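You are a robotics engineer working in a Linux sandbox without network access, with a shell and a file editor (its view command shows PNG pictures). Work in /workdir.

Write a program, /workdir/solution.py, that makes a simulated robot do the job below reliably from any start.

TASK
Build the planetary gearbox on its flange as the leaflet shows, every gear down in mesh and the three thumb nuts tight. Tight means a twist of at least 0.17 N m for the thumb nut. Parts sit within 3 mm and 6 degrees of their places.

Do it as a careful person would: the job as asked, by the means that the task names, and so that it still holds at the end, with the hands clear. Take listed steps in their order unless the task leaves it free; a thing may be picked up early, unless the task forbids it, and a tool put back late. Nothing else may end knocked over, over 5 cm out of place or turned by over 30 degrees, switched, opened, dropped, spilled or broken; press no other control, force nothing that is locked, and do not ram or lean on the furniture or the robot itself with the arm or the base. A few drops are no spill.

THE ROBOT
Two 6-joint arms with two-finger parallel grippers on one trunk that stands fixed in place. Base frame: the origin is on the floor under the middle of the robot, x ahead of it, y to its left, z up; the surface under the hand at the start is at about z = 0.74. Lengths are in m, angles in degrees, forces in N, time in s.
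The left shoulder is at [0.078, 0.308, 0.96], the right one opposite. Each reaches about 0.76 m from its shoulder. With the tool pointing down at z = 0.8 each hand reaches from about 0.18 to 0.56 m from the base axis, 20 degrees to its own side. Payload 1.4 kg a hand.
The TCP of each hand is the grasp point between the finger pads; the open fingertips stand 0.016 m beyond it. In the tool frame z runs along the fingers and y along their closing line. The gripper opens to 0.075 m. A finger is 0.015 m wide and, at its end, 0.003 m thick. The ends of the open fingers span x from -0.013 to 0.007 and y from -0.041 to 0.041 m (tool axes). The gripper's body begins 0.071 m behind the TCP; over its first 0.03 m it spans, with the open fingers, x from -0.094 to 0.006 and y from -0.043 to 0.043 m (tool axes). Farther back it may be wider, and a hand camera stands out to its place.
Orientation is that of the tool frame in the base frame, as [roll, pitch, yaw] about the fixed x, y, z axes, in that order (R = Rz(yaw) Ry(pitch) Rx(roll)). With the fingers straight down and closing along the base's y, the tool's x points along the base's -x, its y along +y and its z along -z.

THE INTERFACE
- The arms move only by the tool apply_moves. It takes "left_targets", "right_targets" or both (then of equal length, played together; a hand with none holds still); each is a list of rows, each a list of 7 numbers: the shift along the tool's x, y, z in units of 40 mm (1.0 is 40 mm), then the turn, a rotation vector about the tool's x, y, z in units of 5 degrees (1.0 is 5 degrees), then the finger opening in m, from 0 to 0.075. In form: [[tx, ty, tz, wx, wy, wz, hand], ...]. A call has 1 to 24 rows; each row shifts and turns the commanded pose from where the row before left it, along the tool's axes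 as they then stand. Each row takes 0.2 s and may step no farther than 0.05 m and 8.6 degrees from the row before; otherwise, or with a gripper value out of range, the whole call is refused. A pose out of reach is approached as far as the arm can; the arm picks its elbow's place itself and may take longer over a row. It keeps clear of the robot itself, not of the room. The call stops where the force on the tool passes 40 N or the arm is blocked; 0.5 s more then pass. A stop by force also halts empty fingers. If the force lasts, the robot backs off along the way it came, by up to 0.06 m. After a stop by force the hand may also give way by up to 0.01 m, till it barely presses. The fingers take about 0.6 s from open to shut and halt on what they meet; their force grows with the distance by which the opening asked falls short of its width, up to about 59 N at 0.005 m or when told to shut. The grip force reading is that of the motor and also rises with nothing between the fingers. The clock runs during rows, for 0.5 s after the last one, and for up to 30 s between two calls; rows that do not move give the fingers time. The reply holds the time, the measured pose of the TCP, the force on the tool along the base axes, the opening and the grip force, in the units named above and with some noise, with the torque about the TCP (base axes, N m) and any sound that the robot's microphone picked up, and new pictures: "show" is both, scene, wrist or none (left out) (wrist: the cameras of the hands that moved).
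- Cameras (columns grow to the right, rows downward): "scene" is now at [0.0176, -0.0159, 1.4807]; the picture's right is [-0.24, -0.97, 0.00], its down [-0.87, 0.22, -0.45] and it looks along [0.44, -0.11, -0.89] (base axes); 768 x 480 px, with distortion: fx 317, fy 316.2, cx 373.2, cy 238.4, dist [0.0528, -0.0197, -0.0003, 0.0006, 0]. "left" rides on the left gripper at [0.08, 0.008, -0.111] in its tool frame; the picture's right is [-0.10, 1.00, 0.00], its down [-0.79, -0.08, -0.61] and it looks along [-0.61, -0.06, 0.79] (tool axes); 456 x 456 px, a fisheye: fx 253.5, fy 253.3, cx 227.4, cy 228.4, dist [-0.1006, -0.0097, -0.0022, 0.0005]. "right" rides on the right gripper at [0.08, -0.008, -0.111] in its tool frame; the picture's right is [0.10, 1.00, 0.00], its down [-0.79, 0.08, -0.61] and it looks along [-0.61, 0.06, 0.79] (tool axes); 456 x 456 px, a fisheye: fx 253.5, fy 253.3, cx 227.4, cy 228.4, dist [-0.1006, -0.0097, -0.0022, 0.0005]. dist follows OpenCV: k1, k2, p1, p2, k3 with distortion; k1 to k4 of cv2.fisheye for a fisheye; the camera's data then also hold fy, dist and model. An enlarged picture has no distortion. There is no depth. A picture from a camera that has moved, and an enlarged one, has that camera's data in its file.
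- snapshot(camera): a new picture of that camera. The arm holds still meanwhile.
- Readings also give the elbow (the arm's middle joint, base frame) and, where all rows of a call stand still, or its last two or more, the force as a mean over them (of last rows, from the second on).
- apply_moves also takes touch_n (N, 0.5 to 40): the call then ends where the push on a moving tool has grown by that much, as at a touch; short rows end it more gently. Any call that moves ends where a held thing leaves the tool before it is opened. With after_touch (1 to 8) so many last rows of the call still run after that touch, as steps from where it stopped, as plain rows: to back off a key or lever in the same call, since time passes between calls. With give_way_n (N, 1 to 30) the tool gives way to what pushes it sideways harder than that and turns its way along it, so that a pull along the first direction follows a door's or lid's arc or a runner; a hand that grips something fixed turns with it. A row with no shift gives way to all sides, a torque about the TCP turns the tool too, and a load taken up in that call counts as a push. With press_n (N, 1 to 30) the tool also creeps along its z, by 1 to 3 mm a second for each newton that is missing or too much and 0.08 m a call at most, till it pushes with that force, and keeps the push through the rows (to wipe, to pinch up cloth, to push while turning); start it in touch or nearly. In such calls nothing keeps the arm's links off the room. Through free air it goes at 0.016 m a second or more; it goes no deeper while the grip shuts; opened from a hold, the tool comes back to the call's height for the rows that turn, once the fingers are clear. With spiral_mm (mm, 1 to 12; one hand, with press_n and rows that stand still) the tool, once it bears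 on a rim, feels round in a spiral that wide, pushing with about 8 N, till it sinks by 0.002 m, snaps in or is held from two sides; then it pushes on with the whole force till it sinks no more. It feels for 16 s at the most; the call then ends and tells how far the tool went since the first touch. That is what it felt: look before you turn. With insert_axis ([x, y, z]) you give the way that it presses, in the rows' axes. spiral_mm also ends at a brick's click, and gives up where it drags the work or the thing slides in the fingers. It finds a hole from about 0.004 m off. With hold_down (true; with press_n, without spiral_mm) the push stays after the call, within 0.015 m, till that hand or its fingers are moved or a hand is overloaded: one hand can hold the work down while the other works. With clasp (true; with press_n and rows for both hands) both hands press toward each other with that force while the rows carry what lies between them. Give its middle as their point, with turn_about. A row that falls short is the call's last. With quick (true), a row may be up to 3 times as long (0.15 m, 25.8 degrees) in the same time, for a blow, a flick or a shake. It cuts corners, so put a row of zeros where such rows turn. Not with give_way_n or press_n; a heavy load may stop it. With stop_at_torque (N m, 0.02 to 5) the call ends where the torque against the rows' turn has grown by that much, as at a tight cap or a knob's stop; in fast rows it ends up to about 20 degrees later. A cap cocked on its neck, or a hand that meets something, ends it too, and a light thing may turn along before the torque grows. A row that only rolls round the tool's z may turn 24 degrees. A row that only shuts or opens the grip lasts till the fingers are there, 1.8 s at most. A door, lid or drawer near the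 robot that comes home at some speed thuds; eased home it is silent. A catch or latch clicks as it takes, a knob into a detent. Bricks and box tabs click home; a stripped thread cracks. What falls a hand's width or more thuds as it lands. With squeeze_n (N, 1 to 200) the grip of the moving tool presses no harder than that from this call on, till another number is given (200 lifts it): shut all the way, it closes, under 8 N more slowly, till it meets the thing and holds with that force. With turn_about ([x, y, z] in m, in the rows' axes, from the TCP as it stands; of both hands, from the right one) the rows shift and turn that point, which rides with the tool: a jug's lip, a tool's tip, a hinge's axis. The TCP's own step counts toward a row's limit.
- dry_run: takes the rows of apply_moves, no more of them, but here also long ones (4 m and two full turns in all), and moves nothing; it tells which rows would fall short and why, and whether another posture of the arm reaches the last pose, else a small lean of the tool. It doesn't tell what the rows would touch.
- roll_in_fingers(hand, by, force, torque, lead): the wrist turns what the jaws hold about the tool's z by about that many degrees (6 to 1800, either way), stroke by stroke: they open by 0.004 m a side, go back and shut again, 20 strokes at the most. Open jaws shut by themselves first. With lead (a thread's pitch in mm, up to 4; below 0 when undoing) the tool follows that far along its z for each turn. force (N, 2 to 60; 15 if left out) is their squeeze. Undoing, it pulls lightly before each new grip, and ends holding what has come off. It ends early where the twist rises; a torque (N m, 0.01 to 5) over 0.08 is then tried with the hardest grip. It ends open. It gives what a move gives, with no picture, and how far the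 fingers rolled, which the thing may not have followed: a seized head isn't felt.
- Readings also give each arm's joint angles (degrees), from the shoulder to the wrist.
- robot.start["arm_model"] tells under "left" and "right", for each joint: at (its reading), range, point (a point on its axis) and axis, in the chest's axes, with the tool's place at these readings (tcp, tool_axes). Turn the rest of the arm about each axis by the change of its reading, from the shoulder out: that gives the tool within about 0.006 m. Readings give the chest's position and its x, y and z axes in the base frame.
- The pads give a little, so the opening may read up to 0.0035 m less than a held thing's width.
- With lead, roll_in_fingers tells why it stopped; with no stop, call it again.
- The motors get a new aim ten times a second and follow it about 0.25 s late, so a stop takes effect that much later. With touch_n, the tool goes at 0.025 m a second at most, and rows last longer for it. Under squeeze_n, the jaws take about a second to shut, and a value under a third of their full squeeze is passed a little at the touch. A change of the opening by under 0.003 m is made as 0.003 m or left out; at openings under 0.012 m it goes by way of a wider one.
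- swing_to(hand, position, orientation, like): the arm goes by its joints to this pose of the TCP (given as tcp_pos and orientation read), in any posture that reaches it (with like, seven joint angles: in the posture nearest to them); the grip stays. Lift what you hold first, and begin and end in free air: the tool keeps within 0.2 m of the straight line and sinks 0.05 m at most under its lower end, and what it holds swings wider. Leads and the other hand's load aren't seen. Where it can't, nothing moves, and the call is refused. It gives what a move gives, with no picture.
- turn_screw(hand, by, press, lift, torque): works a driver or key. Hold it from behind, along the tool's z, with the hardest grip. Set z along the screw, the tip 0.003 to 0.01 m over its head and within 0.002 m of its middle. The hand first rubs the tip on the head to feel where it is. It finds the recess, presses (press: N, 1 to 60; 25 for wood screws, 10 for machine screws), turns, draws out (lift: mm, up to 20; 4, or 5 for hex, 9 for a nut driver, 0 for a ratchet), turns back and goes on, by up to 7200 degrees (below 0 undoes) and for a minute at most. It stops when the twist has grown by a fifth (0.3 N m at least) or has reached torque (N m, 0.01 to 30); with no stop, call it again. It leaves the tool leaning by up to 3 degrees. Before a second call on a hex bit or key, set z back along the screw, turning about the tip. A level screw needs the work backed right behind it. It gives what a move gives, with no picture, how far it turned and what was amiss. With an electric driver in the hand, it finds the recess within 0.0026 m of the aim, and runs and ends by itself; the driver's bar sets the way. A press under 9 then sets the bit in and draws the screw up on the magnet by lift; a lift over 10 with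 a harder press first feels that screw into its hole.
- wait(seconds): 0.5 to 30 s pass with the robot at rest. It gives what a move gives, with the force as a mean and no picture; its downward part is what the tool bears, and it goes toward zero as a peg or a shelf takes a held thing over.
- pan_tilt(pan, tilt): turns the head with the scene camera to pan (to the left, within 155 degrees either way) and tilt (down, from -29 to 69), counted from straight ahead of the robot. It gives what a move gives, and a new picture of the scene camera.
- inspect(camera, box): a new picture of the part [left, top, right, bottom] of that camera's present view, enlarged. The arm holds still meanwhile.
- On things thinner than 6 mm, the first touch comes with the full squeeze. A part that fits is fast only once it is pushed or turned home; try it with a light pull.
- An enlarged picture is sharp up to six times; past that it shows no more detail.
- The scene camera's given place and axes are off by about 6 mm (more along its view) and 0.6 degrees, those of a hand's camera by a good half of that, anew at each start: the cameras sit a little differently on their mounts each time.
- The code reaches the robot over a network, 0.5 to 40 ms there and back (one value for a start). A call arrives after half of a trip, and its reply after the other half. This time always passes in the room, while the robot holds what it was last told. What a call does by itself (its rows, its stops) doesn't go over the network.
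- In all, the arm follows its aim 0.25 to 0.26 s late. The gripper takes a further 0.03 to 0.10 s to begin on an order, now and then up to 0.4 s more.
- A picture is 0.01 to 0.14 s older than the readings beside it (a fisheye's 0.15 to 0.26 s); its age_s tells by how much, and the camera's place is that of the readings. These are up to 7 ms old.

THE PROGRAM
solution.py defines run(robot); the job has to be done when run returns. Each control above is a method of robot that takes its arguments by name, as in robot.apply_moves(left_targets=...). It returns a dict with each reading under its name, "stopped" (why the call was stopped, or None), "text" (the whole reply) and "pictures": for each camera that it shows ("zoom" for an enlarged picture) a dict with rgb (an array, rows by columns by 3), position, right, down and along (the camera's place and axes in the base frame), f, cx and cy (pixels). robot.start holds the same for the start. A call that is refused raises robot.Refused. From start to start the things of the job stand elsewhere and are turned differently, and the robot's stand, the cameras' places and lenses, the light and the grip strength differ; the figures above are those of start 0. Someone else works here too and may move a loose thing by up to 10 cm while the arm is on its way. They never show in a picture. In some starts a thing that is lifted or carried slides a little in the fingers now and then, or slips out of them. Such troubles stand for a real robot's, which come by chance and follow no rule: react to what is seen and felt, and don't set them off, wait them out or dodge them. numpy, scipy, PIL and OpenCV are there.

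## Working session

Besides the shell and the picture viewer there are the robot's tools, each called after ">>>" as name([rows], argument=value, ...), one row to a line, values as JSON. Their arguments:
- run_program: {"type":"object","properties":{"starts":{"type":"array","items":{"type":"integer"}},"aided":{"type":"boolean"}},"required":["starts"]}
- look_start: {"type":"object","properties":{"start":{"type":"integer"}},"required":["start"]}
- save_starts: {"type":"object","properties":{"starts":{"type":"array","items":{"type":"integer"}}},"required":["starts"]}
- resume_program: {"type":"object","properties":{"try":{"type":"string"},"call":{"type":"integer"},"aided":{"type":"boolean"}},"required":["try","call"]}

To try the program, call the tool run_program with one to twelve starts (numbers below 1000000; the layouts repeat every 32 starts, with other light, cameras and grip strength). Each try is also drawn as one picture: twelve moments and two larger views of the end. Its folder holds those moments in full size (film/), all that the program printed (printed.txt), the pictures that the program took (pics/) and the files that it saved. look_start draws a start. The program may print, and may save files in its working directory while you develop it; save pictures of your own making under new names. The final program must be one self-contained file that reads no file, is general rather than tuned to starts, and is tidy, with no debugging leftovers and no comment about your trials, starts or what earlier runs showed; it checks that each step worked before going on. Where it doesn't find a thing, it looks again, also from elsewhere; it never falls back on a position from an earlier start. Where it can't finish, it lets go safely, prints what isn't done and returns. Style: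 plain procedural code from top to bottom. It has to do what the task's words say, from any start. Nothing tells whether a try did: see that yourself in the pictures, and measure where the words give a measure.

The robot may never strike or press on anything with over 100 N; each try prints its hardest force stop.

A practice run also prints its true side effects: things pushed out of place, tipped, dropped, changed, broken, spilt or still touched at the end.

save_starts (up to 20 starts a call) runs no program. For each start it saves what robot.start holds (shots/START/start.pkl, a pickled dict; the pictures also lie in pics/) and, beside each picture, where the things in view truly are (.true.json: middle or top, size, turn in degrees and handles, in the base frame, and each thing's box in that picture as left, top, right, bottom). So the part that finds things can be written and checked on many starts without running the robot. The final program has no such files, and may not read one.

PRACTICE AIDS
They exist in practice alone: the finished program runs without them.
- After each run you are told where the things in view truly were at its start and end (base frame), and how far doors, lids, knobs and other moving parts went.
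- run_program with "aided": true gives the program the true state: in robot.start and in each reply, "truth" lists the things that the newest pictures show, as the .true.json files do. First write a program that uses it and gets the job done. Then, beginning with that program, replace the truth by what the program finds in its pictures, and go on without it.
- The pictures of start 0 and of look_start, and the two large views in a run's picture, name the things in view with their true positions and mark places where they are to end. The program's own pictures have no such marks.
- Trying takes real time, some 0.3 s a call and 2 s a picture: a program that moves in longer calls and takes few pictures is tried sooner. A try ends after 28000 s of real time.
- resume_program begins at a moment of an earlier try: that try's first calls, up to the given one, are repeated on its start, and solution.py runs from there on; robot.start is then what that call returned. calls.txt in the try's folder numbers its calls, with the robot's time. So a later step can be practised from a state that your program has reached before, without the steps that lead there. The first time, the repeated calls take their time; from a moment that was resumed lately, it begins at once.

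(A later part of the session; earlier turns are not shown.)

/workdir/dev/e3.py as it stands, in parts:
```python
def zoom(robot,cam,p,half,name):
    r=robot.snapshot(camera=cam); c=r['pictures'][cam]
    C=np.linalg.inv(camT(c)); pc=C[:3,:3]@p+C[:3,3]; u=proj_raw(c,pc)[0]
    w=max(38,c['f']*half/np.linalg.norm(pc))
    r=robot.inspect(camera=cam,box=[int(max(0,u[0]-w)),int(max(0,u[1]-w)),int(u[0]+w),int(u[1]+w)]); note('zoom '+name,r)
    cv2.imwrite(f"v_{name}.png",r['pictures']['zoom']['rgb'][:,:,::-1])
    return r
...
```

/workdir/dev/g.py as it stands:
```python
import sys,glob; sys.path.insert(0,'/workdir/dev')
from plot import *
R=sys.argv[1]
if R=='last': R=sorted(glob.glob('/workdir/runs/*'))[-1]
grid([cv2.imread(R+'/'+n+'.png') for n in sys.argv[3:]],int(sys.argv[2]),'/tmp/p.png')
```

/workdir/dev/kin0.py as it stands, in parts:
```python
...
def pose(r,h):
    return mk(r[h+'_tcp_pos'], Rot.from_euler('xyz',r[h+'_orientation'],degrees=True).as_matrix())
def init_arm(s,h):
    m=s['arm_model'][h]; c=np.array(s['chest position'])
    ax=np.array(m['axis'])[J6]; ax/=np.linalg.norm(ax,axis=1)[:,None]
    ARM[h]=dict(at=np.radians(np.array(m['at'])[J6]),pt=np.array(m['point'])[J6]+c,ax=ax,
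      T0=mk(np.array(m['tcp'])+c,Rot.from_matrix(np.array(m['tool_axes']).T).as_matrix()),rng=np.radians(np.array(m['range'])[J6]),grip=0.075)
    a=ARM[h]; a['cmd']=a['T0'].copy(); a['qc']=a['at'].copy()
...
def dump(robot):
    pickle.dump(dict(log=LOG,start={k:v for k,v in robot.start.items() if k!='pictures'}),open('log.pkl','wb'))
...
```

View /tmp/p.png

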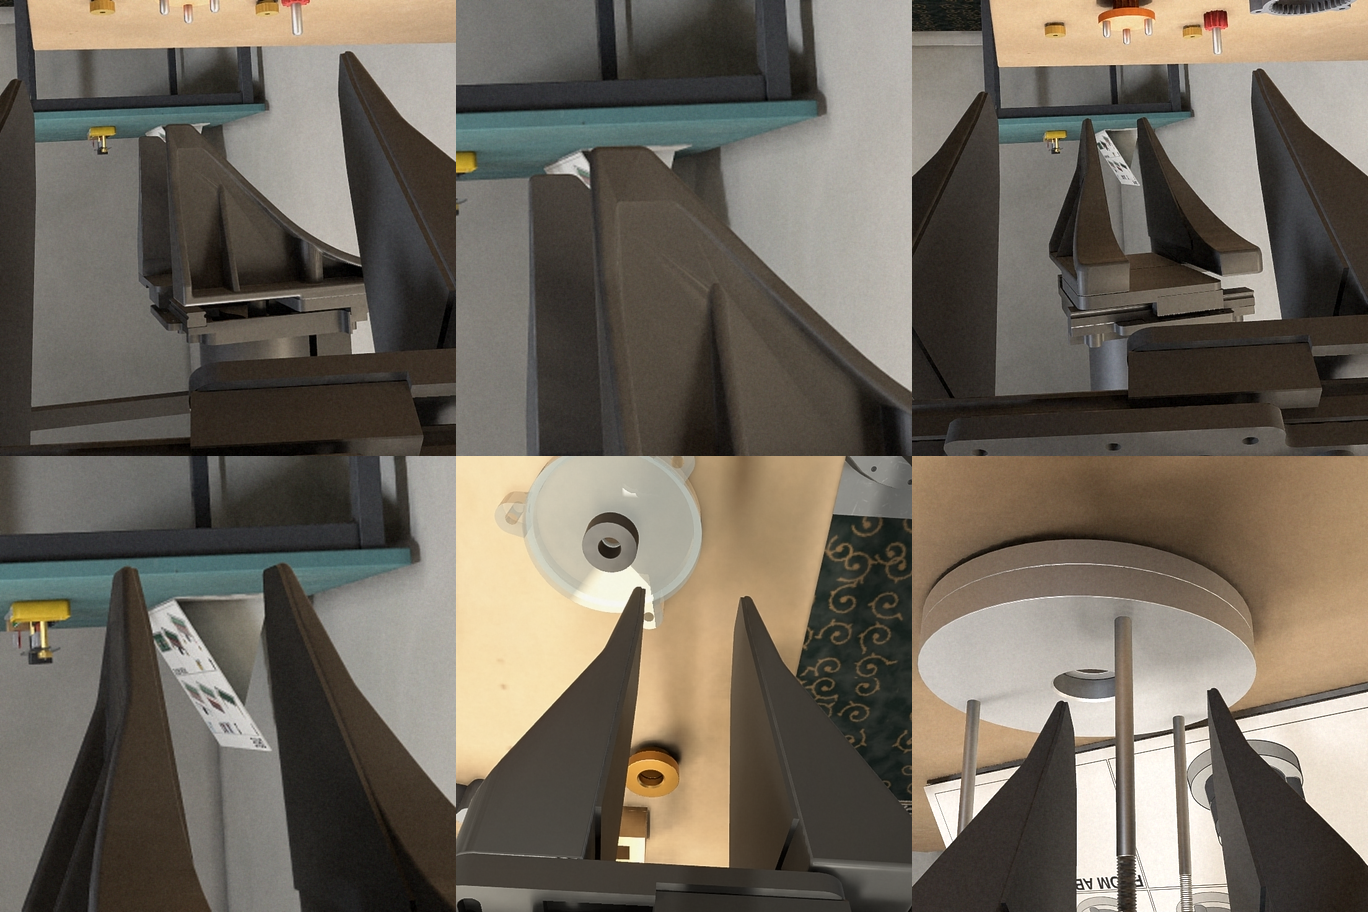

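```bash
cd /workdir
mkdir -p src; cat > src/10_geom.py <<'EOF'


# ---------------------------------------------------------------- geometry (mm and radians)

DEG = np.pi / 180
UP = np.array([0.0, 0.0, 1.0])


def turn(vector):
    return cv2.Rodrigues(np.asarray(vector, float))[0]


def turn_vector(R):
    return Rotation.from_matrix(R).as_rotvec()


def frame(p=(0, 0, 0), R=np.eye(3)):
    T = np.eye(4)
    T[:3, :3], T[:3, 3] = R, p
    return T


def upright(x=0.0, y=0.0, z=0.0, yaw=0.0):
    return frame((x, y, z), turn((0, 0, yaw)))


def inverse(T):
    return frame(-T[:3, :3].T @ T[:3, 3], T[:3, :3].T)


def apply(T, P):
    return np.asarray(P, float) @ T[:3, :3].T + T[:3, 3]


def shifted(T, d):
    return frame(T[:3, 3] + d, T[:3, :3])


def nudged(T, d):
    """T shifted by d[:3] and turned about its own origin by d[3:], both in the outer frame's axes."""
    return frame(T[:3, 3] + d[:3], turn(d[3:]) @ T[:3, :3])


def difference(A, B):
    """The nudge that takes B to A."""
    return np.r_[A[:3, 3] - B[:3, 3], turn_vector(A[:3, :3] @ B[:3, :3].T)]


def yaw_of(T):
    return np.arctan2(T[1, 0] - T[0, 1], T[0, 0] + T[1, 1])


def tilt_of(T):
    return np.arccos(np.clip(T[2, 2], -1, 1))


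def wrap(angle, period=2 * np.pi):
    return (angle + period / 2) % period - period / 2


def polar(radius, angle, z=0.0):
    return np.array([radius * np.cos(angle), radius * np.sin(angle), z])


def norm(v):
    return np.linalg.norm(v, axis=-1)


def unit(v):
    return v / np.maximum(norm(v), 1e-12)[..., None]
EOF
cat > src/00_head.py <<'EOF'
"""Builds the planetary gearbox of the leaflet on its flange."""
import cv2
import numpy as np
from scipy.spatial import ConvexHull
from scipy.spatial.transform import Rotation
EOF
cat > src/30_shapes.py <<'EOF'


# ---------------------------------------------------------------- shapes: edges to look for, and solids that hide them

def shape():
    return {"points": [], "tangents": [], "walls": [], "tubes": [], "hulls": []}


def add_circle(s, radius, z, at=(0, 0), span=(0, 2 * np.pi)):
    count = int(np.clip(radius * 7, 24, 150) * (span[1] - span[0]) / (2 * np.pi)) + 1
    a = span[0] + (np.arange(count) + 0.5) / count * (span[1] - span[0])
    s["points"].append(np.c_[at[0] + radius * np.cos(a), at[1] + radius * np.sin(a), np.full(count, z)])
    s["tangents"].append(np.c_[-np.sin(a), np.cos(a), np.zeros(count)])


def add_line(s, corners, pitch=1.2):
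    corners = np.array(corners, float)
    for a, b in zip(corners, corners[1:]):
        count = max(1, int(norm(b - a) / pitch))
        s["points"].append(a + np.outer((np.arange(count) + 0.5) / count, b - a))
        s["tangents"].append(np.tile(unit(b - a), (count, 1)))


def add_tube(s, radius, low, high, at=(0, 0), bore=0.0, wall=True):
    s["tubes"].append((at[0], at[1], bore, radius, low, high))
    if wall:
        s["walls"].append((at[0], at[1], radius, low, high))


def add_hull(s, corners):
    planes = np.unique(np.round(ConvexHull(corners).equations, 4), axis=0)
    middle = np.mean(corners, axis=0)
    s["hulls"].append((planes, middle, norm(np.array(corners) - middle).max()))


def finished(s):
    return dict(s, points=np.vstack(s["points"]), tangents=np.vstack(s["tangents"]))


def outline(s, eye):
    """Points and tangents of a shape's edges, with the outlines of its round walls as seen from eye."""
    points, tangents = [s["points"]], [s["tangents"]]
    for x, y, radius, low, high in s["walls"]:
        away = np.hypot(eye[0] - x, eye[1] - y)
        if away > radius * 1.05:
            z = np.arange(low + 0.6, high - 0.4, 1.0 if high - low < 35 else 2.0)
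            for side in (-1, 1):
                a = np.arctan2(eye[1] - y, eye[0] - x) + side * np.arccos(radius / away)
                points.append(np.outer(z, UP) + [x, y, 0] + polar(radius, a))
                tangents.append(np.tile(UP, (len(z), 1)))
    return np.vstack(points), np.vstack(tangents)


def within_radius(P, D, x, y, radius):
    """Where the rays P + t D enter and leave an upright cylinder."""
    ox, oy = P[:, 0] - x, P[:, 1] - y
    a = D[:, 0] ** 2 + D[:, 1] ** 2 + 1e-12
    b = ox * D[:, 0] + oy * D[:, 1]
    square = b * b - a * (ox * ox + oy * oy - radius * radius)
    root = np.sqrt(np.maximum(square, 0))
    return (-b - root) / a, (-b + root) / a


def hidden_by(s, P, eye, grow=-0.12):
    """Which of the points P the shape, grown by so much, hides from eye (all in the shape's frame)."""
    D = eye - P
    rise = np.where(np.abs(D[:, 2]) < 1e-9, 1e-9, D[:, 2])
    hidden = np.zeros(len(P), bool)
    for x, y, bore, radius, low, high in s["tubes"]:
        t0, t1 = (low - grow - P[:, 2]) / rise, (high + grow - P[:, 2]) / rise
        enter, leave = within_radius(P, D, x, y, radius + grow)
        enter = np.maximum(np.maximum(enter, np.minimum(t0, t1)), 0)
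        leave = np.minimum(np.minimum(leave, np.maximum(t0, t1)), 1)
        hit = leave > enter
        if bore > 0:
            first, last = within_radius(P, D, x, y, bore - grow)
            hit &= (enter < first) | (leave > last)
        hidden |= hit
    ray = unit(D)
    for planes, middle, size in s["hulls"]:
        to = middle - P
        near = np.flatnonzero(~hidden & ((to * to).sum(1) - (to * ray).sum(1) ** 2 < (size + max(grow, 0)) ** 2))
        if len(near):
            depth = P[near] @ planes[:, :3].T + planes[:, 3] - grow
            rate = D[near] @ planes[:, :3].T
            t = -depth / np.where(np.abs(rate) < 1e-9, 1e-9, rate)
            enter = np.where(rate < 0, t, 0).max(1).clip(0)
            hidden[near] = np.where(rate >= 0, t, 1).min(1).clip(None, 1) > enter
    return hidden
EOF
cat > src/40_fit.py <<'EOF'


# ---------------------------------------------------------------- fitting shapes to the edges in pictures

def project(view, P):
    """Pixels of points given in the frame in which view["pose"] is the camera's pose."""
    C = (P - view["pose"][:3, 3]) @ view["pose"][:3, :3]
    depth = np.maximum(C[..., 2], 1e-6)
    x, y = C[..., 0] / depth, C[..., 1] / depth
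    d = view["dist"]
    if view["model"] == "fisheye":
        r = np.hypot(C[..., 0], C[..., 1]) + 1e-9
        a = np.arctan2(r, C[..., 2])
        scale = a * (1 + d[0] * a ** 2 + d[1] * a ** 4 + d[2] * a ** 6 + d[3] * a ** 8) / r
        scale = np.where(a < 1.3, scale, 1e3)
        x, y = C[..., 0] * scale, C[..., 1] * scale
    elif view["model"] == "radial":
        r2 = np.minimum(x * x + y * y, 2.5)
        k = 1 + d[0] * r2 + d[1] * r2 ** 2 + d[4] * r2 ** 3
        x, y = x * k + 2 * d[2] * x * y + d[3] * (r2 + 2 * x * x), y * k + d[2] * (r2 + 2 * y * y) + 2 * d[3] * x * y
    return np.stack([view["f"] * x + view["cx"], view["fy"] * y + view["cy"]], -1)


def make_view(picture, pose=None):
    axes = Rotation.from_matrix(np.array([picture["right"], picture["down"], picture["along"]]).T).as_matrix()
    given = frame(np.array(picture["position"]) * 1000, axes)
    image = np.asarray(picture["rgb"], np.float32)
    fine = np.abs(cv2.Sobel(cv2.GaussianBlur(image, (0, 0), 0.9), cv2.CV_32F, 1, 0, ksize=1)) / 2
    return {"given": given, "pose": given if pose is None else pose, "image": image, "f": picture["f"],
            "fy": picture.get("fy", picture["f"]), "cx": picture["cx"], "cy": picture["cy"],
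            "model": picture.get("model"), "dist": picture.get("dist"), "blockers": [],
            "noise": max(0.35, float(np.percentile(norm(fine), 35)))}


def in_picture(view, pixels, margin=3):
    rows, columns = view["image"].shape[:2]
    return ((pixels[..., 0] > margin) & (pixels[..., 0] < columns - 1 - margin)
            & (pixels[..., 1] > margin) & (pixels[..., 1] < rows - 1 - margin))


def sample(image, pixels):
    grid = np.ascontiguousarray(pixels.reshape(-1, pixels.shape[-2], 2), np.float32)
    values = cv2.remap(image, grid, None, cv2.INTER_LINEAR, borderMode=cv2.BORDER_REPLICATE)
    return values.reshape(pixels.shape[:-1] + image.shape[2:])


def seen(view, P, bodies):
    """Which points are in the picture and hidden neither by the bodies nor by the view's own blockers."""
    eye = view["pose"][:3, 3]
    free = in_picture(view, project(view, P))
    for s, T, grow in [(s, T, -0.12) for s, T in bodies] + view["blockers"]:
        back = inverse(T)
        free[free] = ~hidden_by(s, apply(back, P[free]), apply(back, eye), grow)
    return free


def visible_edges(view, group, T, others=()):
    """The edges that a view shows of a rigid group of (shape, place in T), in the frame of T."""
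    points, tangents = [], []
    for s, place in group:
        P, D = outline(s, apply(inverse(T @ place), view["pose"][:3, 3]))
        points.append(apply(place, P))
        tangents.append(D @ place[:3, :3].T)
    P, D = np.vstack(points), np.vstack(tangents)
    free = seen(view, apply(T, P), [(s, T @ place) for s, place in group] + list(others))
    return P[free], D[free]


def pixels_and_normals(view, T, P, D):
    pixels = project(view, apply(T, P))
    along = unit(project(view, apply(T, P + 0.05 * D)) - pixels)
    return pixels, along[:, ::-1] * [1, -1]


def scale_at(view, p):
    """Pixels per mm."""
    return view["f"] / norm(p - view["pose"][:3, 3])


def find_edges(view, pixels, normals, reach):
    """For each model point, the offset along its normal of the likeliest edge, and that edge's strength (0 to 1)."""
    half = int(np.ceil(reach)) + 3
    steps = np.arange(-half, half + 1.0)
    line = pixels[:, None] + steps[:, None] * normals[:, None]
    sideways = (normals[:, ::-1] * [1, -1])[:, None]
    profile = sum(sample(view["image"], line + k * sideways) for k in (-2, -1, 0, 1, 2)) / 5
    slope = norm((profile[:, 3:-1] - profile[:, 1:-3]) * 0.3 + (profile[:, 4:] - profile[:, :-4]) * 0.1)
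    before, here, after = slope[:, :-2], slope[:, 1:-1], slope[:, 2:]
    offset = steps[3:-3] + 0.5 * (before - after) / np.minimum(before - 2 * here + after, -1e-6)
    excess = np.maximum(here - 1.2 * view["noise"], 0)
    strength = excess / (excess + 2.0 + view["noise"]) * ((here >= before) & (here > after))
    best = (strength * np.exp(-0.5 * (offset / (0.7 * reach)) ** 2)).argmax(1)
    rows = np.arange(len(pixels))
    return offset[rows, best].clip(-half, half), strength[rows, best]


def refine(views, group, T, prior, spread, others=(), reach=1.5):
    """Pulls the pose T of a group onto the edges in the views, held by a prior pose with the given spread.

    Returns the pose, the share of its visible edges that the pictures confirm, and its covariance."""
    stiffness = np.diag(1 / np.asarray(spread, float) ** 2)
    support = 0.0
    for stage, fraction in enumerate((1, 1, 0.7, 0.5, 0.35, 0.25, 0.15, 0.1, 0.1)):
        if stage % 4 == 0:
            edges = [visible_edges(view, group, T, others) for view in views]
        rows, misses, strengths, widths = [], [], [], []
        for view, (P, D) in zip(views, edges):
            if len(P) == 0:
                continue
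            pixels, normals = pixels_and_normals(view, T, P, D)
            width = max(2.0, reach * fraction * scale_at(view, T[:3, 3]))
            miss, strength = find_edges(view, pixels, normals, width)
            rows.append(np.stack([((project(view, apply(nudged(T, d), P)) - pixels) * normals).sum(1) / d.sum()
                                  for d in np.diag([0.01] * 3 + [1e-4] * 3)], 1))
            misses.append(miss)
            strengths.append(strength)
            widths.append(np.full(len(P), width))
        if sum(map(len, misses)) < 12:
            return T, 0.0, np.linalg.inv(stiffness)
        J, miss, strength, width = map(np.concatenate, (rows, misses, strengths, widths))
        step = np.zeros(6)
        for _ in range(4):
            weight = strength / (1 + ((miss - J @ step) / (0.3 * width)) ** 2) ** 2 / (0.9 * width) ** 2
            H = J.T @ (J * weight[:, None]) + stiffness
            step = np.linalg.solve(H, J.T @ (weight * miss) + stiffness @ difference(prior, T))
        T = nudged(T, step)
        support = np.mean(np.minimum(2 * strength, 1) * np.exp(-0.5 * ((miss - J @ step) / 0.9) ** 2))
    return T, float(support), np.linalg.inv(H)


def edge_maps(view, blur):
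    """For eight directions, how much each pixel looks like an edge across that direction, widened by blur pixels."""
    key = ("maps", round(blur))
    if key not in view:
        smooth = cv2.GaussianBlur(view["image"], (0, 0), 1.0)
        gx, gy = (cv2.Sobel(smooth, cv2.CV_32F, dx, 1 - dx) / 8 for dx in (1, 0))
        xx, xy, yy = (cv2.GaussianBlur((a * b).sum(2), (0, 0), 0.8) for a, b in ((gx, gx), (gx, gy), (gy, gy)))
        maps = []
        for a in np.arange(8) * np.pi / 8:
            across = (xx + yy + np.cos(2 * a) * (xx - yy)) / 2 + np.sin(2 * a) * xy
            edge = np.sqrt(across.clip(0)) - 1.6 * np.sqrt((xx + yy - across).clip(0)) - 0.5 * view["noise"]
            edge = (edge.clip(0) / (edge.clip(0) + 1.5 + view["noise"])).astype(np.float32)
            if key[1] >= 1:
                edge = cv2.dilate(edge, cv2.getStructuringElement(cv2.MORPH_ELLIPSE, (2 * (key[1] // 2) + 1,) * 2))
                edge = cv2.GaussianBlur(edge, (0, 0), 0.5 * key[1])
            maps.append(edge)
        view[key] = np.array(maps)
    return view[key]


def sweep(views, group, T, shifts, yaws, step, others=()):
    """Scores of the group at T shifted by each of shifts and turned about its own axis by each of yaws."""
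    scores = np.zeros((len(yaws), len(shifts)))
    for i, yaw in enumerate(yaws):
        U, count = T @ upright(yaw=yaw), 0
        for view in views:
            P, D = visible_edges(view, group, U, others)
            if len(P) == 0:
                continue
            pick = np.linspace(0, len(P) - 1, min(len(P), 260)).astype(int)
            normals = pixels_and_normals(view, U, P[pick], D[pick])[1]
            way = np.round(np.arctan2(normals[:, 1], normals[:, 0]) / (np.pi / 8)).astype(int) % 8
            maps = edge_maps(view, 0.6 * step * scale_at(view, T[:3, 3]))
            pixels = project(view, apply(U, P[pick]) + shifts[:, None])
            inside = in_picture(view, pixels, 0)
            pixels = np.round(np.where(inside[..., None], pixels, 0)).astype(int)
            scores[i] += (maps[way, pixels[..., 1], pixels[..., 0]] * inside).mean(1) * len(P)
            count += len(P)
        scores[i] /= max(count, 30)
    return scores


def disc_of_shifts(radius, step, heights=(0,)):
    line = np.arange(-np.ceil(radius / step), np.ceil(radius / step) + 1) * step
    grid = np.stack(np.meshgrid(line, line, np.array(heights, float)), -1).reshape(-1, 3)
    return grid[norm(grid[:, :2]) <= radius + 0.01]


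def search(views, group, T, shifts, yaws, step, spread, others=(), tries=3):
    """Sweeps round T, refines the best few distinct candidates and returns the best fit."""
    scores = sweep(views, group, T, shifts, yaws, step, others)
    fits = []
    for _ in range(tries):
        i, j = np.unravel_index(scores.argmax(), scores.shape)
        if scores[i, j] <= 0:
            break
        start = shifted(T @ upright(yaw=yaws[i]), shifts[j])
        prior = shifted(start, [0, 0, -shifts[j][2]])
        fits.append(refine(views, group, start, prior, spread, others, reach=max(1.0, 1.2 * step)))
        scores[max(0, i - 1):i + 2, norm(shifts - shifts[j]) < 2.3 * step] = 0
    return max(fits, key=lambda fit: fit[1]) if fits else (T, 0.0, np.diag(np.square(spread)))
EOF
cat > dev/parts0.py <<'EOF'
DIM=dict(
 fR=60,fH=20,fb=15,fbc=1,fbz=10,fb2=9.5,sR=47,sr=2.5,sH=103,sc=0.8,
 bR=19,bH=17.5,bz=10,br=14.8,bb=8,bbc=1,
 cR=29,cz=23,ct=7,csr=7.8,pR=24,pr=3.8,ph=16,pc=1.3,pcz=2,oz=17,
 rR=42,rH=26,lr=6.5,hr=3,rroot=38.5,lw=8,rtip=34.3,
 groot=9.5,gtip=13.5,gH=18,gb=4.1,gbc=5.2,gw=1.65,gcz=2,
 dr=4.5,dH=48,dc=1.3,dgH=18,
 vR=42,vH=15,vhr=12,vhH=27,vb=5,vlH=12,vin=38.5,
 nR=11.8,nH=13,nz=3,nr=7.5,nb=2.5)
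THIRDS=np.array([90,210,330])*DEG
def add_pin(s,r,lo,hi,c,cz,at=(0,0)):
    add_tube(s,r,lo,hi-cz,at); add_tube(s,r-c,hi-cz,hi,at,wall=False); add_circle(s,r-c,hi,at); add_circle(s,r,lo,at)
def add_gear(s,d,lo,hi,bore=0,ph=0,tip=None):
    tip=tip or d['gtip']; root=d['groot']; w=d['gw']; c=d['gcz']
    add_tube(s,root,lo,hi,bore=bore,wall=False)
    for k in range(12):
        T=upright(yaw=ph+k*30*DEG)
        prof=[(root-0.3,-w),(root+1.5,-w),(tip,-0.4),(tip,0.4),(root+1.5,w),(root-0.3,w)]
        pts=[(x,y,z) for x,y in prof for z in (lo+c,hi-c)]+[(x,y,z) for x,y in ((root-0.3,-0.8),(tip-0.7,0),(root-0.3,0.8)) for z in (lo,hi)]
        add_hull(s,apply(T,pts))
        add_line(s,apply(T,[(root+.2,-0.8,hi),(tip-0.7,0,hi),(root+.2,0.8,hi)]))
        add_circle(s,root,hi,span=(ph+(k*30+7)*DEG,ph+(k*30+23)*DEG))
def mk_part(n,d):
    s=shape()
    if n=='flange':
        add_tube(s,d['fR'],d['fbz'],d['fH'],bore=d['fb']); add_tube(s,d['fR'],0,d['fbz'],bore=d['fb2'])
        add_circle(s,d['fR'],d['fH']); add_circle(s,d['fR'],0); add_circle(s,d['fb']+d['fbc'],d['fH']); add_circle(s,d['fb'],d['fbz']); add_circle(s,d['fb2'],d['fbz'])
        for a in THIRDS: add_pin(s,d['sr'],d['fH'],d['sH'],d['sc'],d['sc'],polar(d['sR'],a))
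    if n=='bush':
        add_tube(s,d['bR'],d['bz'],d['bH'],bore=d['bb']); add_tube(s,d['br'],0,d['bz'],bore=d['bb'])
        add_circle(s,d['bR'],d['bH']); add_circle(s,d['bR'],d['bz']); add_circle(s,d['bb']+d['bbc'],d['bH']); add_circle(s,d['br'],0.5)
    if n in('blue','orange'):
        z=d['cz'] if n=='blue' else d['oz']
        add_tube(s,d['cR'],z,z+d['ct']); add_circle(s,d['cR'],z); add_circle(s,d['cR'],z+d['ct'])
        for a in THIRDS: add_pin(s,d['pr'],z+d['ct'],z+d['ct']+d['ph'],d['pc'],d['pcz'],polar(d['pR'],a))
        if n=='blue': add_tube(s,d['csr'],0,z)
    if n in('ring','cover'):
        R,H,LH=(d['rR'],d['rH'],d['rH']) if n=='ring' else (d['vR'],d['vH'],d['vlH'])
        if n=='ring': add_tube(s,R,0,H,bore=d['rroot'])
        else: s['walls'].append((0,0,R,0,H))
        for a in THIRDS:
            at=polar(d['sR'],a); T=upright(yaw=a); x=np.sqrt(R*R-d['lw']**2); g=np.arcsin(d['lw']/R)
            for z in (0,LH):
                add_circle(s,d['lr'],z,at,(a-80*DEG,a+80*DEG))
                for sg in(1,-1): add_line(s,apply(T,[(d['sR']+d['lr']*.17,sg*d['lr']*.985,z),(x,sg*d['lw'],z)]))
            for z in (0,H): add_circle(s,R,z,span=(a+g,a+120*DEG-g))
            add_circle(s,d['hr'],LH,at)
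            if n=='ring':
                add_tube(s,d['lr'],0,LH,at,bore=d['hr']); add_hull(s,apply(T,[(u,sg*v,z) for u,v in((x,d['lw']),(d['sR']-d['hr'],d['lr'])) for sg in(1,-1) for z in(0,LH)]))
        if n=='cover':
            add_tube(s,d['vhr'],H,d['vhH'],bore=d['vb']); add_circle(s,d['vhr'],H); add_circle(s,d['vhr'],d['vhH']); add_circle(s,d['vb'],d['vhH'])
    if n=='planet':
        add_gear(s,d,0,d['gH'],d['gb']); add_circle(s,d['gbc'],d['gH']); add_circle(s,d['gb'],d['gH']-1)
    if n=='red':
        add_gear(s,d,0,d['dgH']); add_pin(s,d['dr'],d['dgH'],d['dH'],d['dc'],2)
    if n=='nut':
        add_tube(s,d['nR'],d['nz'],d['nH'],bore=d['nb']); add_tube(s,d['nr'],0,d['nz']); add_circle(s,d['nR'],d['nH']); add_circle(s,d['nR'],d['nz']); add_circle(s,d['nb'],d['nH']); add_circle(s,d['nr'],0)
    return finished(s)
EOF
cat > dev/lib.py <<'EOF'
import glob,json,pickle,sys,os
for _f in sorted(glob.glob('/workdir/src/*.py')): exec(compile(open(_f).read(),_f,'exec'))
exec(open('/workdir/dev/plot.py').read())
np.set_printoptions(precision=2,suppress=True,linewidth=200)
def load_pic(path):
    j=json.load(open(path+'.json')); j['rgb']=cv2.imread(path+'.png')[:,:,::-1].copy(); return j
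def overlay(view,items,k=2,crop=None,others=()):
    im=cv2.resize(view['image'][:,:,::-1].clip(0,255).astype(np.uint8),None,fx=k,fy=k,interpolation=cv2.INTER_CUBIC); allp=[]
    for n,(g,T) in enumerate(items):
        P,D=visible_edges(view,g,T,others)
        if not len(P): continue
        px=project(view,apply(T,P)); allp.append(px)
        for u in px: cv2.circle(im,(int(((u[0]+.5)*k-.5)*8),int(((u[1]+.5)*k-.5)*8)),7,[(0,255,0),(255,0,255),(255,255,0),(0,0,255)][n%4],-1,cv2.LINE_AA,3)
    if crop and allp:
        a=np.vstack(allp)*k; c=(a.min(0)+a.max(0))/2; w=(a.max(0)-a.min(0)).max()*.58
        im=cv2.warpAffine(im,np.array([[1,0,w-c[0]],[0,1,w-c[1]]])*crop/(2*w),(crop,crop),flags=cv2.INTER_AREA)
    return im
KEY={'gearbox flange':'flange','bronze bush':'bush','blue output carrier':'blue','orange sun carrier':'orange','ring gear':'ring','planet gear':'planet','red sun gear':'red','gearbox cover':'cover','thumb nut':'nut','carrier holder':'holder'}
I4=np.eye(4)
EOF
cat > /tmp/a.py <<'EOF'
exec(open('dev/lib.py').read()); exec(open('dev/parts0.py').read())
import time
R='runs/005_start0/'
d=pickle.load(open(R+'log.pkl','rb')); tr=d['start']['truth']
Z=[e for e in d['log'] if e['tag'].startswith('zoom')]
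files=sorted(glob.glob(R+'pics/*zoom.png'))
ims=[]; out=[]
idx={'bush':1,'blue':2,'ring':4,'flange':0,'orange':3,'red':12,'cover':13,'nut':14}
for e,f in zip(Z,files):
    v=make_view(load_pic(f[:-4])); n=KEY[' '.join(e['tag'].split()[1:-1])]
    if n=='bush': continue
    t=tr[idx.get(n,6 if v['pose'][1,3]>0 else 11)]
    T=upright(t['centre'][0]*1000,t['centre'][1]*1000,740,t['yaw']*DEG)
    g=[(mk_part(n,DIM),I4)]; t0=time.time()
    F,s,C=search([v],g,T,disc_of_shifts(24,1.5,(-12,-8,-4,0,4)),np.array([-3,0,3])*DEG if n not in('planet','red') else np.arange(0,30,5)*DEG,1.5,[20,20,10,.06,.06,.2],tries=6)
    dd=difference(F,T); print(e['tag'],round(s,2),dd[:3],dd[3:]/DEG,np.sqrt(np.diag(C))*[1,1,1,57,57,57],round(time.time()-t0,1),round(v['noise'],2))
    ims.append(overlay(v,[(g,F)],crop=450)); out.append((n,f[:-4],F))
pickle.dump(out,open('/tmp/fits.pkl','wb'))
grid(ims[:9],3,'/tmp/p.png'); grid(ims[9:],3,'/tmp/p2.png')
EOF
python3 /tmp/a.py
```

```text
zoom blue output carrier 0 0.8 [ 6.13  0.2  -5.14] [ 1.74 -0.13 -0.96] [0.27 0.14 0.26 0.22 0.21 0.2 ] 0.5 0.83
zoom blue output carrier 45 0.71 [ 7.72 -0.34  1.88] [ 1.86 -0.46  1.01] [0.49 0.09 0.1  0.13 0.13 0.25] 0.3 0.83
zoom ring gear 0 0.57 [ 1.37 -9.44  3.9 ] [ 1.57  0.44 -2.09] [0.26 0.17 0.33 0.41 0.25 0.27] 0.2 0.84
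zoom ring gear 45 0.65 [  9.06 -12.91   0.68] [ 0.19  0.63 -2.61] [0.55 0.29 0.17 0.2  0.17 0.59] 0.2 0.9
zoom planet gear -30 0.85 [-1.23  0.56  1.17] [ 0.42 -0.04 -2.61] [0.83 0.78 0.94 2.53 2.52 0.34] 0.3 0.77
zoom planet gear 0 0.81 [0.69 1.72 0.75] [ 2.    0.33 -1.69] [0.97 0.34 1.09 0.81 0.8  0.46] 0.2 0.77
zoom planet gear 45 0.43 [24.73  7.77  3.32] [-0.71 -0.79 24.3 ] [3.59 1.01 1.7  0.93 0.96 1.09] 0.2 0.75
zoom gearbox flange 45 0.69 [10.81 -7.97  2.96] [ 0.45 -1.17 -0.2 ] [0.4  0.22 0.26 0.12 0.14 0.14] 0.3 0.87
zoom orange sun carrier 0 0.79 [ 1.03  4.68 -0.34] [1.27 0.89 1.16] [0.26 0.13 0.27 0.25 0.23 0.21] 0.2 0.38
zoom orange sun carrier 45 0.66 [ 1.67  3.69 -0.88] [-0.36  0.7   2.01] [0.47 0.1  0.13 0.15 0.14 0.24] 0.2 0.36
zoom planet gear -30 0.8 [-2.74  3.7   8.75] [ 0.44 -0.03 -0.02] [0.77 0.78 0.93 2.41 2.41 0.39] 0.3 0.35
zoom planet gear 0 0.82 [-4.66  3.39  5.34] [ 1.43  0.77 30.85] [0.92 0.44 1.1  0.79 0.8  0.44] 0.2 0.35
zoom red sun gear 0 0.66 [-2.    2.76  5.73] [ 1.84 -0.75 16.53] [0.77 0.19 1.31 0.34 0.49 0.68] 0.3 0.35
zoom red sun gear 45 0.68 [ 1.02  0.95 -0.33] [-0.07  0.31 16.54] [0.88 0.28 0.27 0.49 0.75 1.45] 0.3 0.35
zoom gearbox cover 0 0.56 [-11.94   0.96   7.9 ] [ 1.16  1.13 -3.25] [0.17 0.17 0.29 0.32 0.3  0.24] 0.3 0.37
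zoom gearbox cover 45 0.55 [-10.24   1.61   0.8 ] [ 0.34  0.14 -1.53] [0.49 0.42 0.19 0.2  0.2  0.31] 0.3 0.35
zoom thumb nut 0 0.51 [ 2.28  3.4  -2.75] [1.54 0.24 3.  ] [ 0.49  0.32  0.7   0.81  0.78 11.35] 0.2 0.35
zoom thumb nut 45 0.71 [ 2.57  2.9  -0.82] [-0.3   0.44  3.  ] [ 0.66  0.36  0.2   0.29  0.27 11.39] 0.2 0.35
```

View /tmp/p.png

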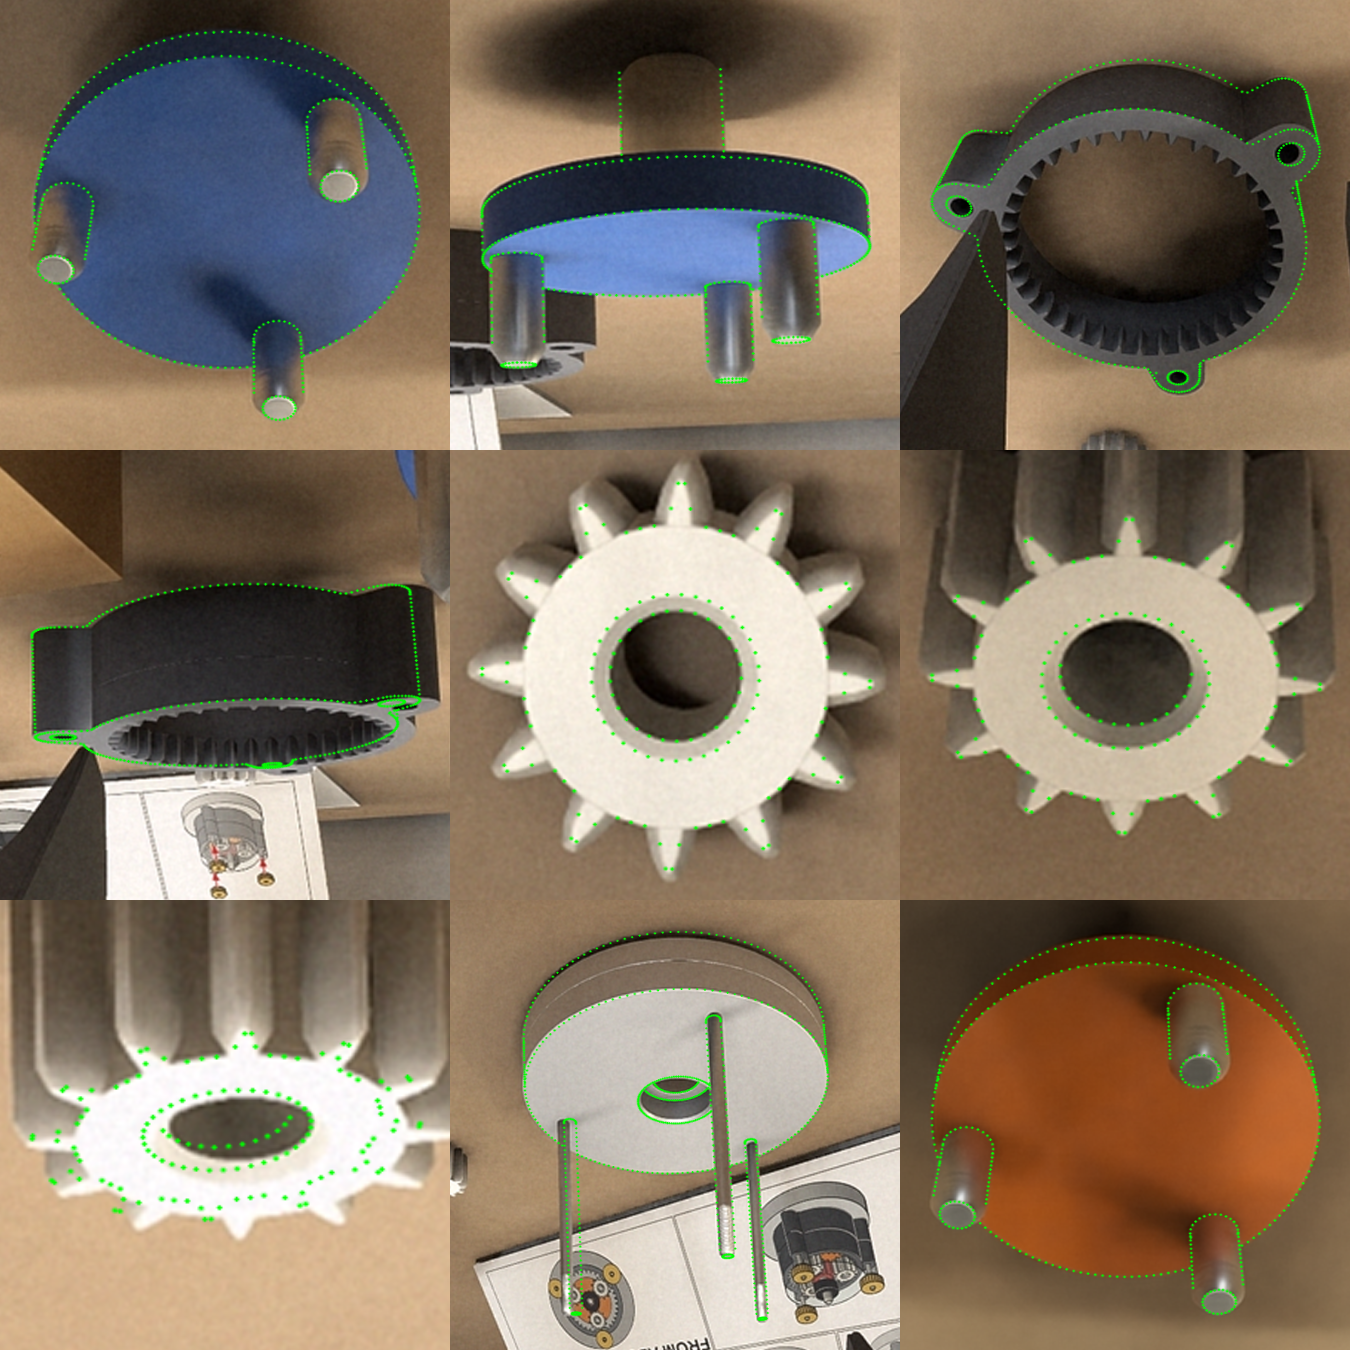

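```bash
cd /workdir; cat > src/20_arm.py <<'EOF'


# ---------------------------------------------------------------- the arms

HANDS = ("left", "right")
JOINTS = [0, 1, 3, 4, 5, 6]
POINTING_DOWN = np.diag([-1.0, 1.0, -1.0])
OPEN = 75.0
arms = {}


def set_up_arm(robot, hand):
    start = robot.start
    model = start["arm_model"][hand]
    chest = np.array(start["chest position"]) * 1000
    tool = frame(np.array(model["tcp"]) * 1000 + chest, Rotation.from_matrix(np.array(model["tool_axes"]).T).as_matrix())
    arm = {"hand": hand, "side": 1 if hand == "left" else -1, "robot": robot, "tool": tool,
           "at": np.array(model["at"])[JOINTS] * DEG, "limits": np.array(model["range"])[JOINTS] * DEG,
           "points": np.array(model["point"])[JOINTS] * 1000 + chest, "axes": unit(np.array(model["axis"])[JOINTS]),
           "sent": tool, "grip": OPEN, "lens": make_view(start["pictures"][hand])}
    arm["aim"] = arm["at"].copy()
    arm["mount"] = inverse(tool) @ arm["lens"]["given"]
    arms[hand] = arm
    take_readings(arm, start)


def chain(arm, q):
    """The tool's pose at the joint angles q, with each joint's point and axis."""
    T, points, axes = np.eye(4), [], []
    for point, axis, angle in zip(arm["points"], arm["axes"], q - arm["at"]):
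        points.append(T[:3, :3] @ point + T[:3, 3])
        axes.append(T[:3, :3] @ axis)
        R = turn(axis * angle)
        T = T @ frame(point - R @ point, R)
    return T @ arm["tool"], np.array(points), np.array(axes)


def jacobian(arm, q):
    T, points, axes = chain(arm, q)
    return np.vstack([np.cross(axes, T[:3, 3] - points).T, axes.T])


def solve_joints(arm, T, q, pose_at):
    """Joint angles near q at which pose_at gives T, and whether they were found."""
    scale = np.array([1, 1, 1, 200, 200, 200.0])
    for _ in range(40):
        miss = difference(T, pose_at(arm, q)) * scale
        if norm(miss) < 0.005:
            return q, True
        J = jacobian(arm, q) * scale[:, None]
        step = np.linalg.solve(J.T @ J + 4 * np.eye(6), J.T @ miss)
        q = q + step * min(1, 0.4 / np.abs(step).max())
    return q, False


def read_pose(arm, q):
    return chain(arm, q)[0]


def take_readings(arm, reply):
    hand = arm["hand"]
    q = np.array(reply[hand + "_joint angles"])[JOINTS] * DEG
    T = frame(np.array(reply[hand + "_tcp_pos"]) * 1000,
              Rotation.from_euler("xyz", reply[hand + "_orientation"], degrees=True).as_matrix())
    weight = np.array([10, 10, 10, 2000, 2000, 2000.0])
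    J = np.vstack([jacobian(arm, q) * weight[:, None], 2000 * np.eye(6)])
    arm["q"] = q + np.linalg.lstsq(J, np.r_[difference(T, read_pose(arm, q)) * weight, np.zeros(6)], rcond=None)[0]
    arm["width"] = reply[hand + "_width"] * 1000
    arm["squeeze"] = reply[hand + "_finger_force"]
    arm["force"] = np.array(reply.get(hand + "_mean force", reply[hand + "_wrist_force"]))
    arm["moment"] = np.array(reply[hand + "_moment"])
    arm["t"] = reply["t"]  #DBG


def send(arm, path, grip=None, **options):
    """Plays joint angles as rows. Returns why the robot stopped, or None."""
    arm["grip"] = arm["grip"] if grip is None else float(np.clip(grip, 0, OPEN))
    for first in range(0, len(path), 24):
        rows, piece = [], path[first:first + 24]
        for q in piece:
            T = read_pose(arm, q)
            step = inverse(arm["sent"]) @ T
            rows.append([*map(float, step[:3, 3] / 40), *map(float, turn_vector(step[:3, :3]) / (5 * DEG)), arm["grip"] / 1000])
            arm["sent"] = T
        reply = arm["robot"].apply_moves(**{arm["hand"] + "_targets": rows}, **options)
        arm["aim"] = piece[-1].copy()
        take_readings(arm, reply)
        trace_move(arm, piece, reply)  #DBG
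        if reply["stopped"]:
            return reply["stopped"]
    return None


def tool_pose(p, yaw, lean=0.0):
    """The tool pointing down at p, its camera looking toward yaw, its tips swung forward by lean."""
    return frame(p, turn((0, 0, yaw)) @ turn((0, -lean, 0)) @ POINTING_DOWN)


def bearing(arm, p):
    return np.arctan2(p[1] - arm["points"][0][1], p[0] - arm["points"][0][0])


def straight(A, B, step, angle=6 * DEG):
    d = difference(B, A)
    count = int(max(1, np.ceil(norm(d[:3]) / step), np.ceil(norm(d[3:]) / angle)))
    return [nudged(A, d * k / count) for k in range(1, count + 1)]
EOF
cat > src/05_dbg.py <<'EOF'
#DBGFILE
import pickle, time, traceback
LOG = []
TXT = []
CUR = {"tag": "", "pic": 0, "truth": None}


def trace(*a):
    t = max([x.get("t", 0) for x in arms.values()] + [0])
    TXT.append("%6.1f p%-3d " % (t, CUR["pic"]) + " ".join(
        np.array2string(x, precision=2, suppress_small=True, max_line_width=300) if isinstance(x, np.ndarray)
        else "%.2f" % x if isinstance(x, float) else str(x) for x in a))


def trace_move(arm, piece, reply):
    LOG.append(dict(kind="move", tag=CUR["tag"], hand=arm["hand"], t=reply["t"], path=np.array(piece), q=arm["q"].copy(), width=arm["width"], grip=arm["grip"],
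                    force=arm["force"], moment=arm["moment"], stopped=reply["stopped"]))
    extra = [k for k in reply if "sound" in k or "heard" in k]
    if reply["stopped"] or extra:
        trace("STOP/SOUND", arm["hand"], reply["stopped"], [(k, reply[k]) for k in extra])


def trace_picture(camera, reply, **more):
    CUR["pic"] += 1
    CUR["truth"] = reply.get("truth")
    LOG.append(dict(kind="pic", tag=CUR["tag"], camera=camera, n=CUR["pic"], truth=reply.get("truth"),
                    q={h: a["q"].copy() for h, a in arms.items()}, aim={h: a["aim"].copy() for h, a in arms.items()}, width={h: a["width"] for h, a in arms.items()}, **more))


def trace_end(robot):
    pickle.dump(dict(log=LOG, start={k: v for k, v in robot.start.items()}), open("log.pkl", "wb"))
    open("log.txt", "w").write("\n".join(TXT) + "\n")
EOF
cat > build.sh <<'EOF'
#!/bin/bash
# build.sh [extra files]  -> debug build;  build.sh final -> stripped build
cd /workdir
if [ "$1" = final ]; then cat $(grep -L '^#DBGFILE' src/*.py) | grep -v '#DBG' > solution.py
else cat src/*.py "$@" > solution.py; fi
python3 -m py_compile solution.py && wc -l solution.py; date
EOF
chmod +x build.sh
cat > dev/e4.py <<'EOF'
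def okq(arm,q): return (q>arm['limits'][:,0]+.07).all() and (q<arm['limits'][:,1]-.07).all() and q[2]>0.35
def plan(arm,Ts,q):
    out=[]
    for T in Ts:
        q,ok=solve_joints(arm,T,q,read_pose)
        if not ok or not okq(arm,q): return None
        out.append(q)
    return out
def goto(arm,T,hold=3,step=25,grip=None):
    p=plan(arm,straight(arm['sent'],T,step),arm['aim'])
    if p is None: return False
    send(arm,p+[p[-1]]*hold,grip); return True
def zoom(robot,cam,p,half,**more):
    if cam=='scene': v=make_view(robot.start['pictures']['scene']); lo=40; W,H=768,480
    else: a=arms[cam]; v=dict(a['lens'],pose=read_pose(a,a['q'])@a['mount']); lo=38; W=H=456
    u=project(v,np.array(p)); w=max(lo,half*scale_at(v,p)); w2=w*W/H
    r=robot.inspect(camera=cam,box=[int(max(0,u[0]-w2)),int(max(0,u[1]-w)),int(min(W,u[0]+w2)),int(min(H,u[1]+w))]); trace_picture(cam,r,**more); return r
def run(robot):
    for h in HANDS: set_up_arm(robot,h)
    rng=np.random.default_rng(1)
    try:
        tr=robot.start['truth']
        for h in HANDS:
            a=arms[h]; goto(a,tool_pose([280,a['side']*330,1000],0)); goto(a,tool_pose([200,a['side']*520,1000],a['side']*50*DEG))
        CUR['tag']='scene'
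        for i,t in enumerate(tr): zoom(robot,'scene',np.array(t['centre'])*1000,max(t['size'])*600+10,idx=i)
        for h in HANDS:
            a=arms[h]; s=a['side']
            goto(a,tool_pose([330,s*300,930],0))
            targets=[i for i,t in enumerate(tr) if t['name']=='gearbox flange' or (t['name']=='ring gear' and s*t['centre'][1]>0)]
            n=0; CUR['tag']='cal'
            while n<44:
                i=targets[0] if n<28 else targets[-1]; c=np.array(tr[i]['centre'])*1000
                p=np.array([rng.uniform(280,560),c[1]+s*rng.uniform(-60,200),rng.uniform(885,940)])
                T=tool_pose(p,bearing(a,p)+rng.uniform(-100,100)*DEG,rng.choice([0,0,0,rng.uniform(-15,40)])*DEG)@frame(R=turn([rng.normal()*.06,0,0]))
                if norm(difference(T,a['sent'])[3:])>1.5: continue
                v=dict(a['lens'],pose=T@a['mount']); u=project(v,c)
                if not(120<u[0]<336 and 90<u[1]<215) or T[0,3]+100>tr[0]['centre'][0]*1000+130: continue
                if not goto(a,T): continue
                zoom(robot,h,c,80 if i==0 else 70,idx=i); n+=1
                if n==14:
                    CUR['tag']='lash'; q0=a['aim'].copy()
                    for x in (1,2,1,0,-1,-2,-1,0,1,2):
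                        send(a,[q0+x*DEG*np.array([1,-1.5,1,1.3,1.3,1.3])]*4); zoom(robot,h,c,80,idx=i)
                    CUR['tag']='cal'
            goto(a,tool_pose([360,s*400,960],0)); CUR['tag']='finger'
            for g in (75,55,35,15):
                send(a,[a['aim']]*6,g); r=robot.inspect(camera=h,box=[107,160,347,400]); trace_picture(h,r)
                r=robot.inspect(camera=h,box=[int(227-g*1.1-22),150,int(227+g*1.1+22),int(150+g*2.2+44)]); trace_picture(h,r)
            goto(a,tool_pose([280,s*330,1000],0),grip=75); goto(a,tool_pose([200,s*520,1000],s*50*DEG))
    finally: trace_end(robot)
EOF
./build.sh dev/e4.py
```

```text
544 solution.py
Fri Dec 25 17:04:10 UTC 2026
```

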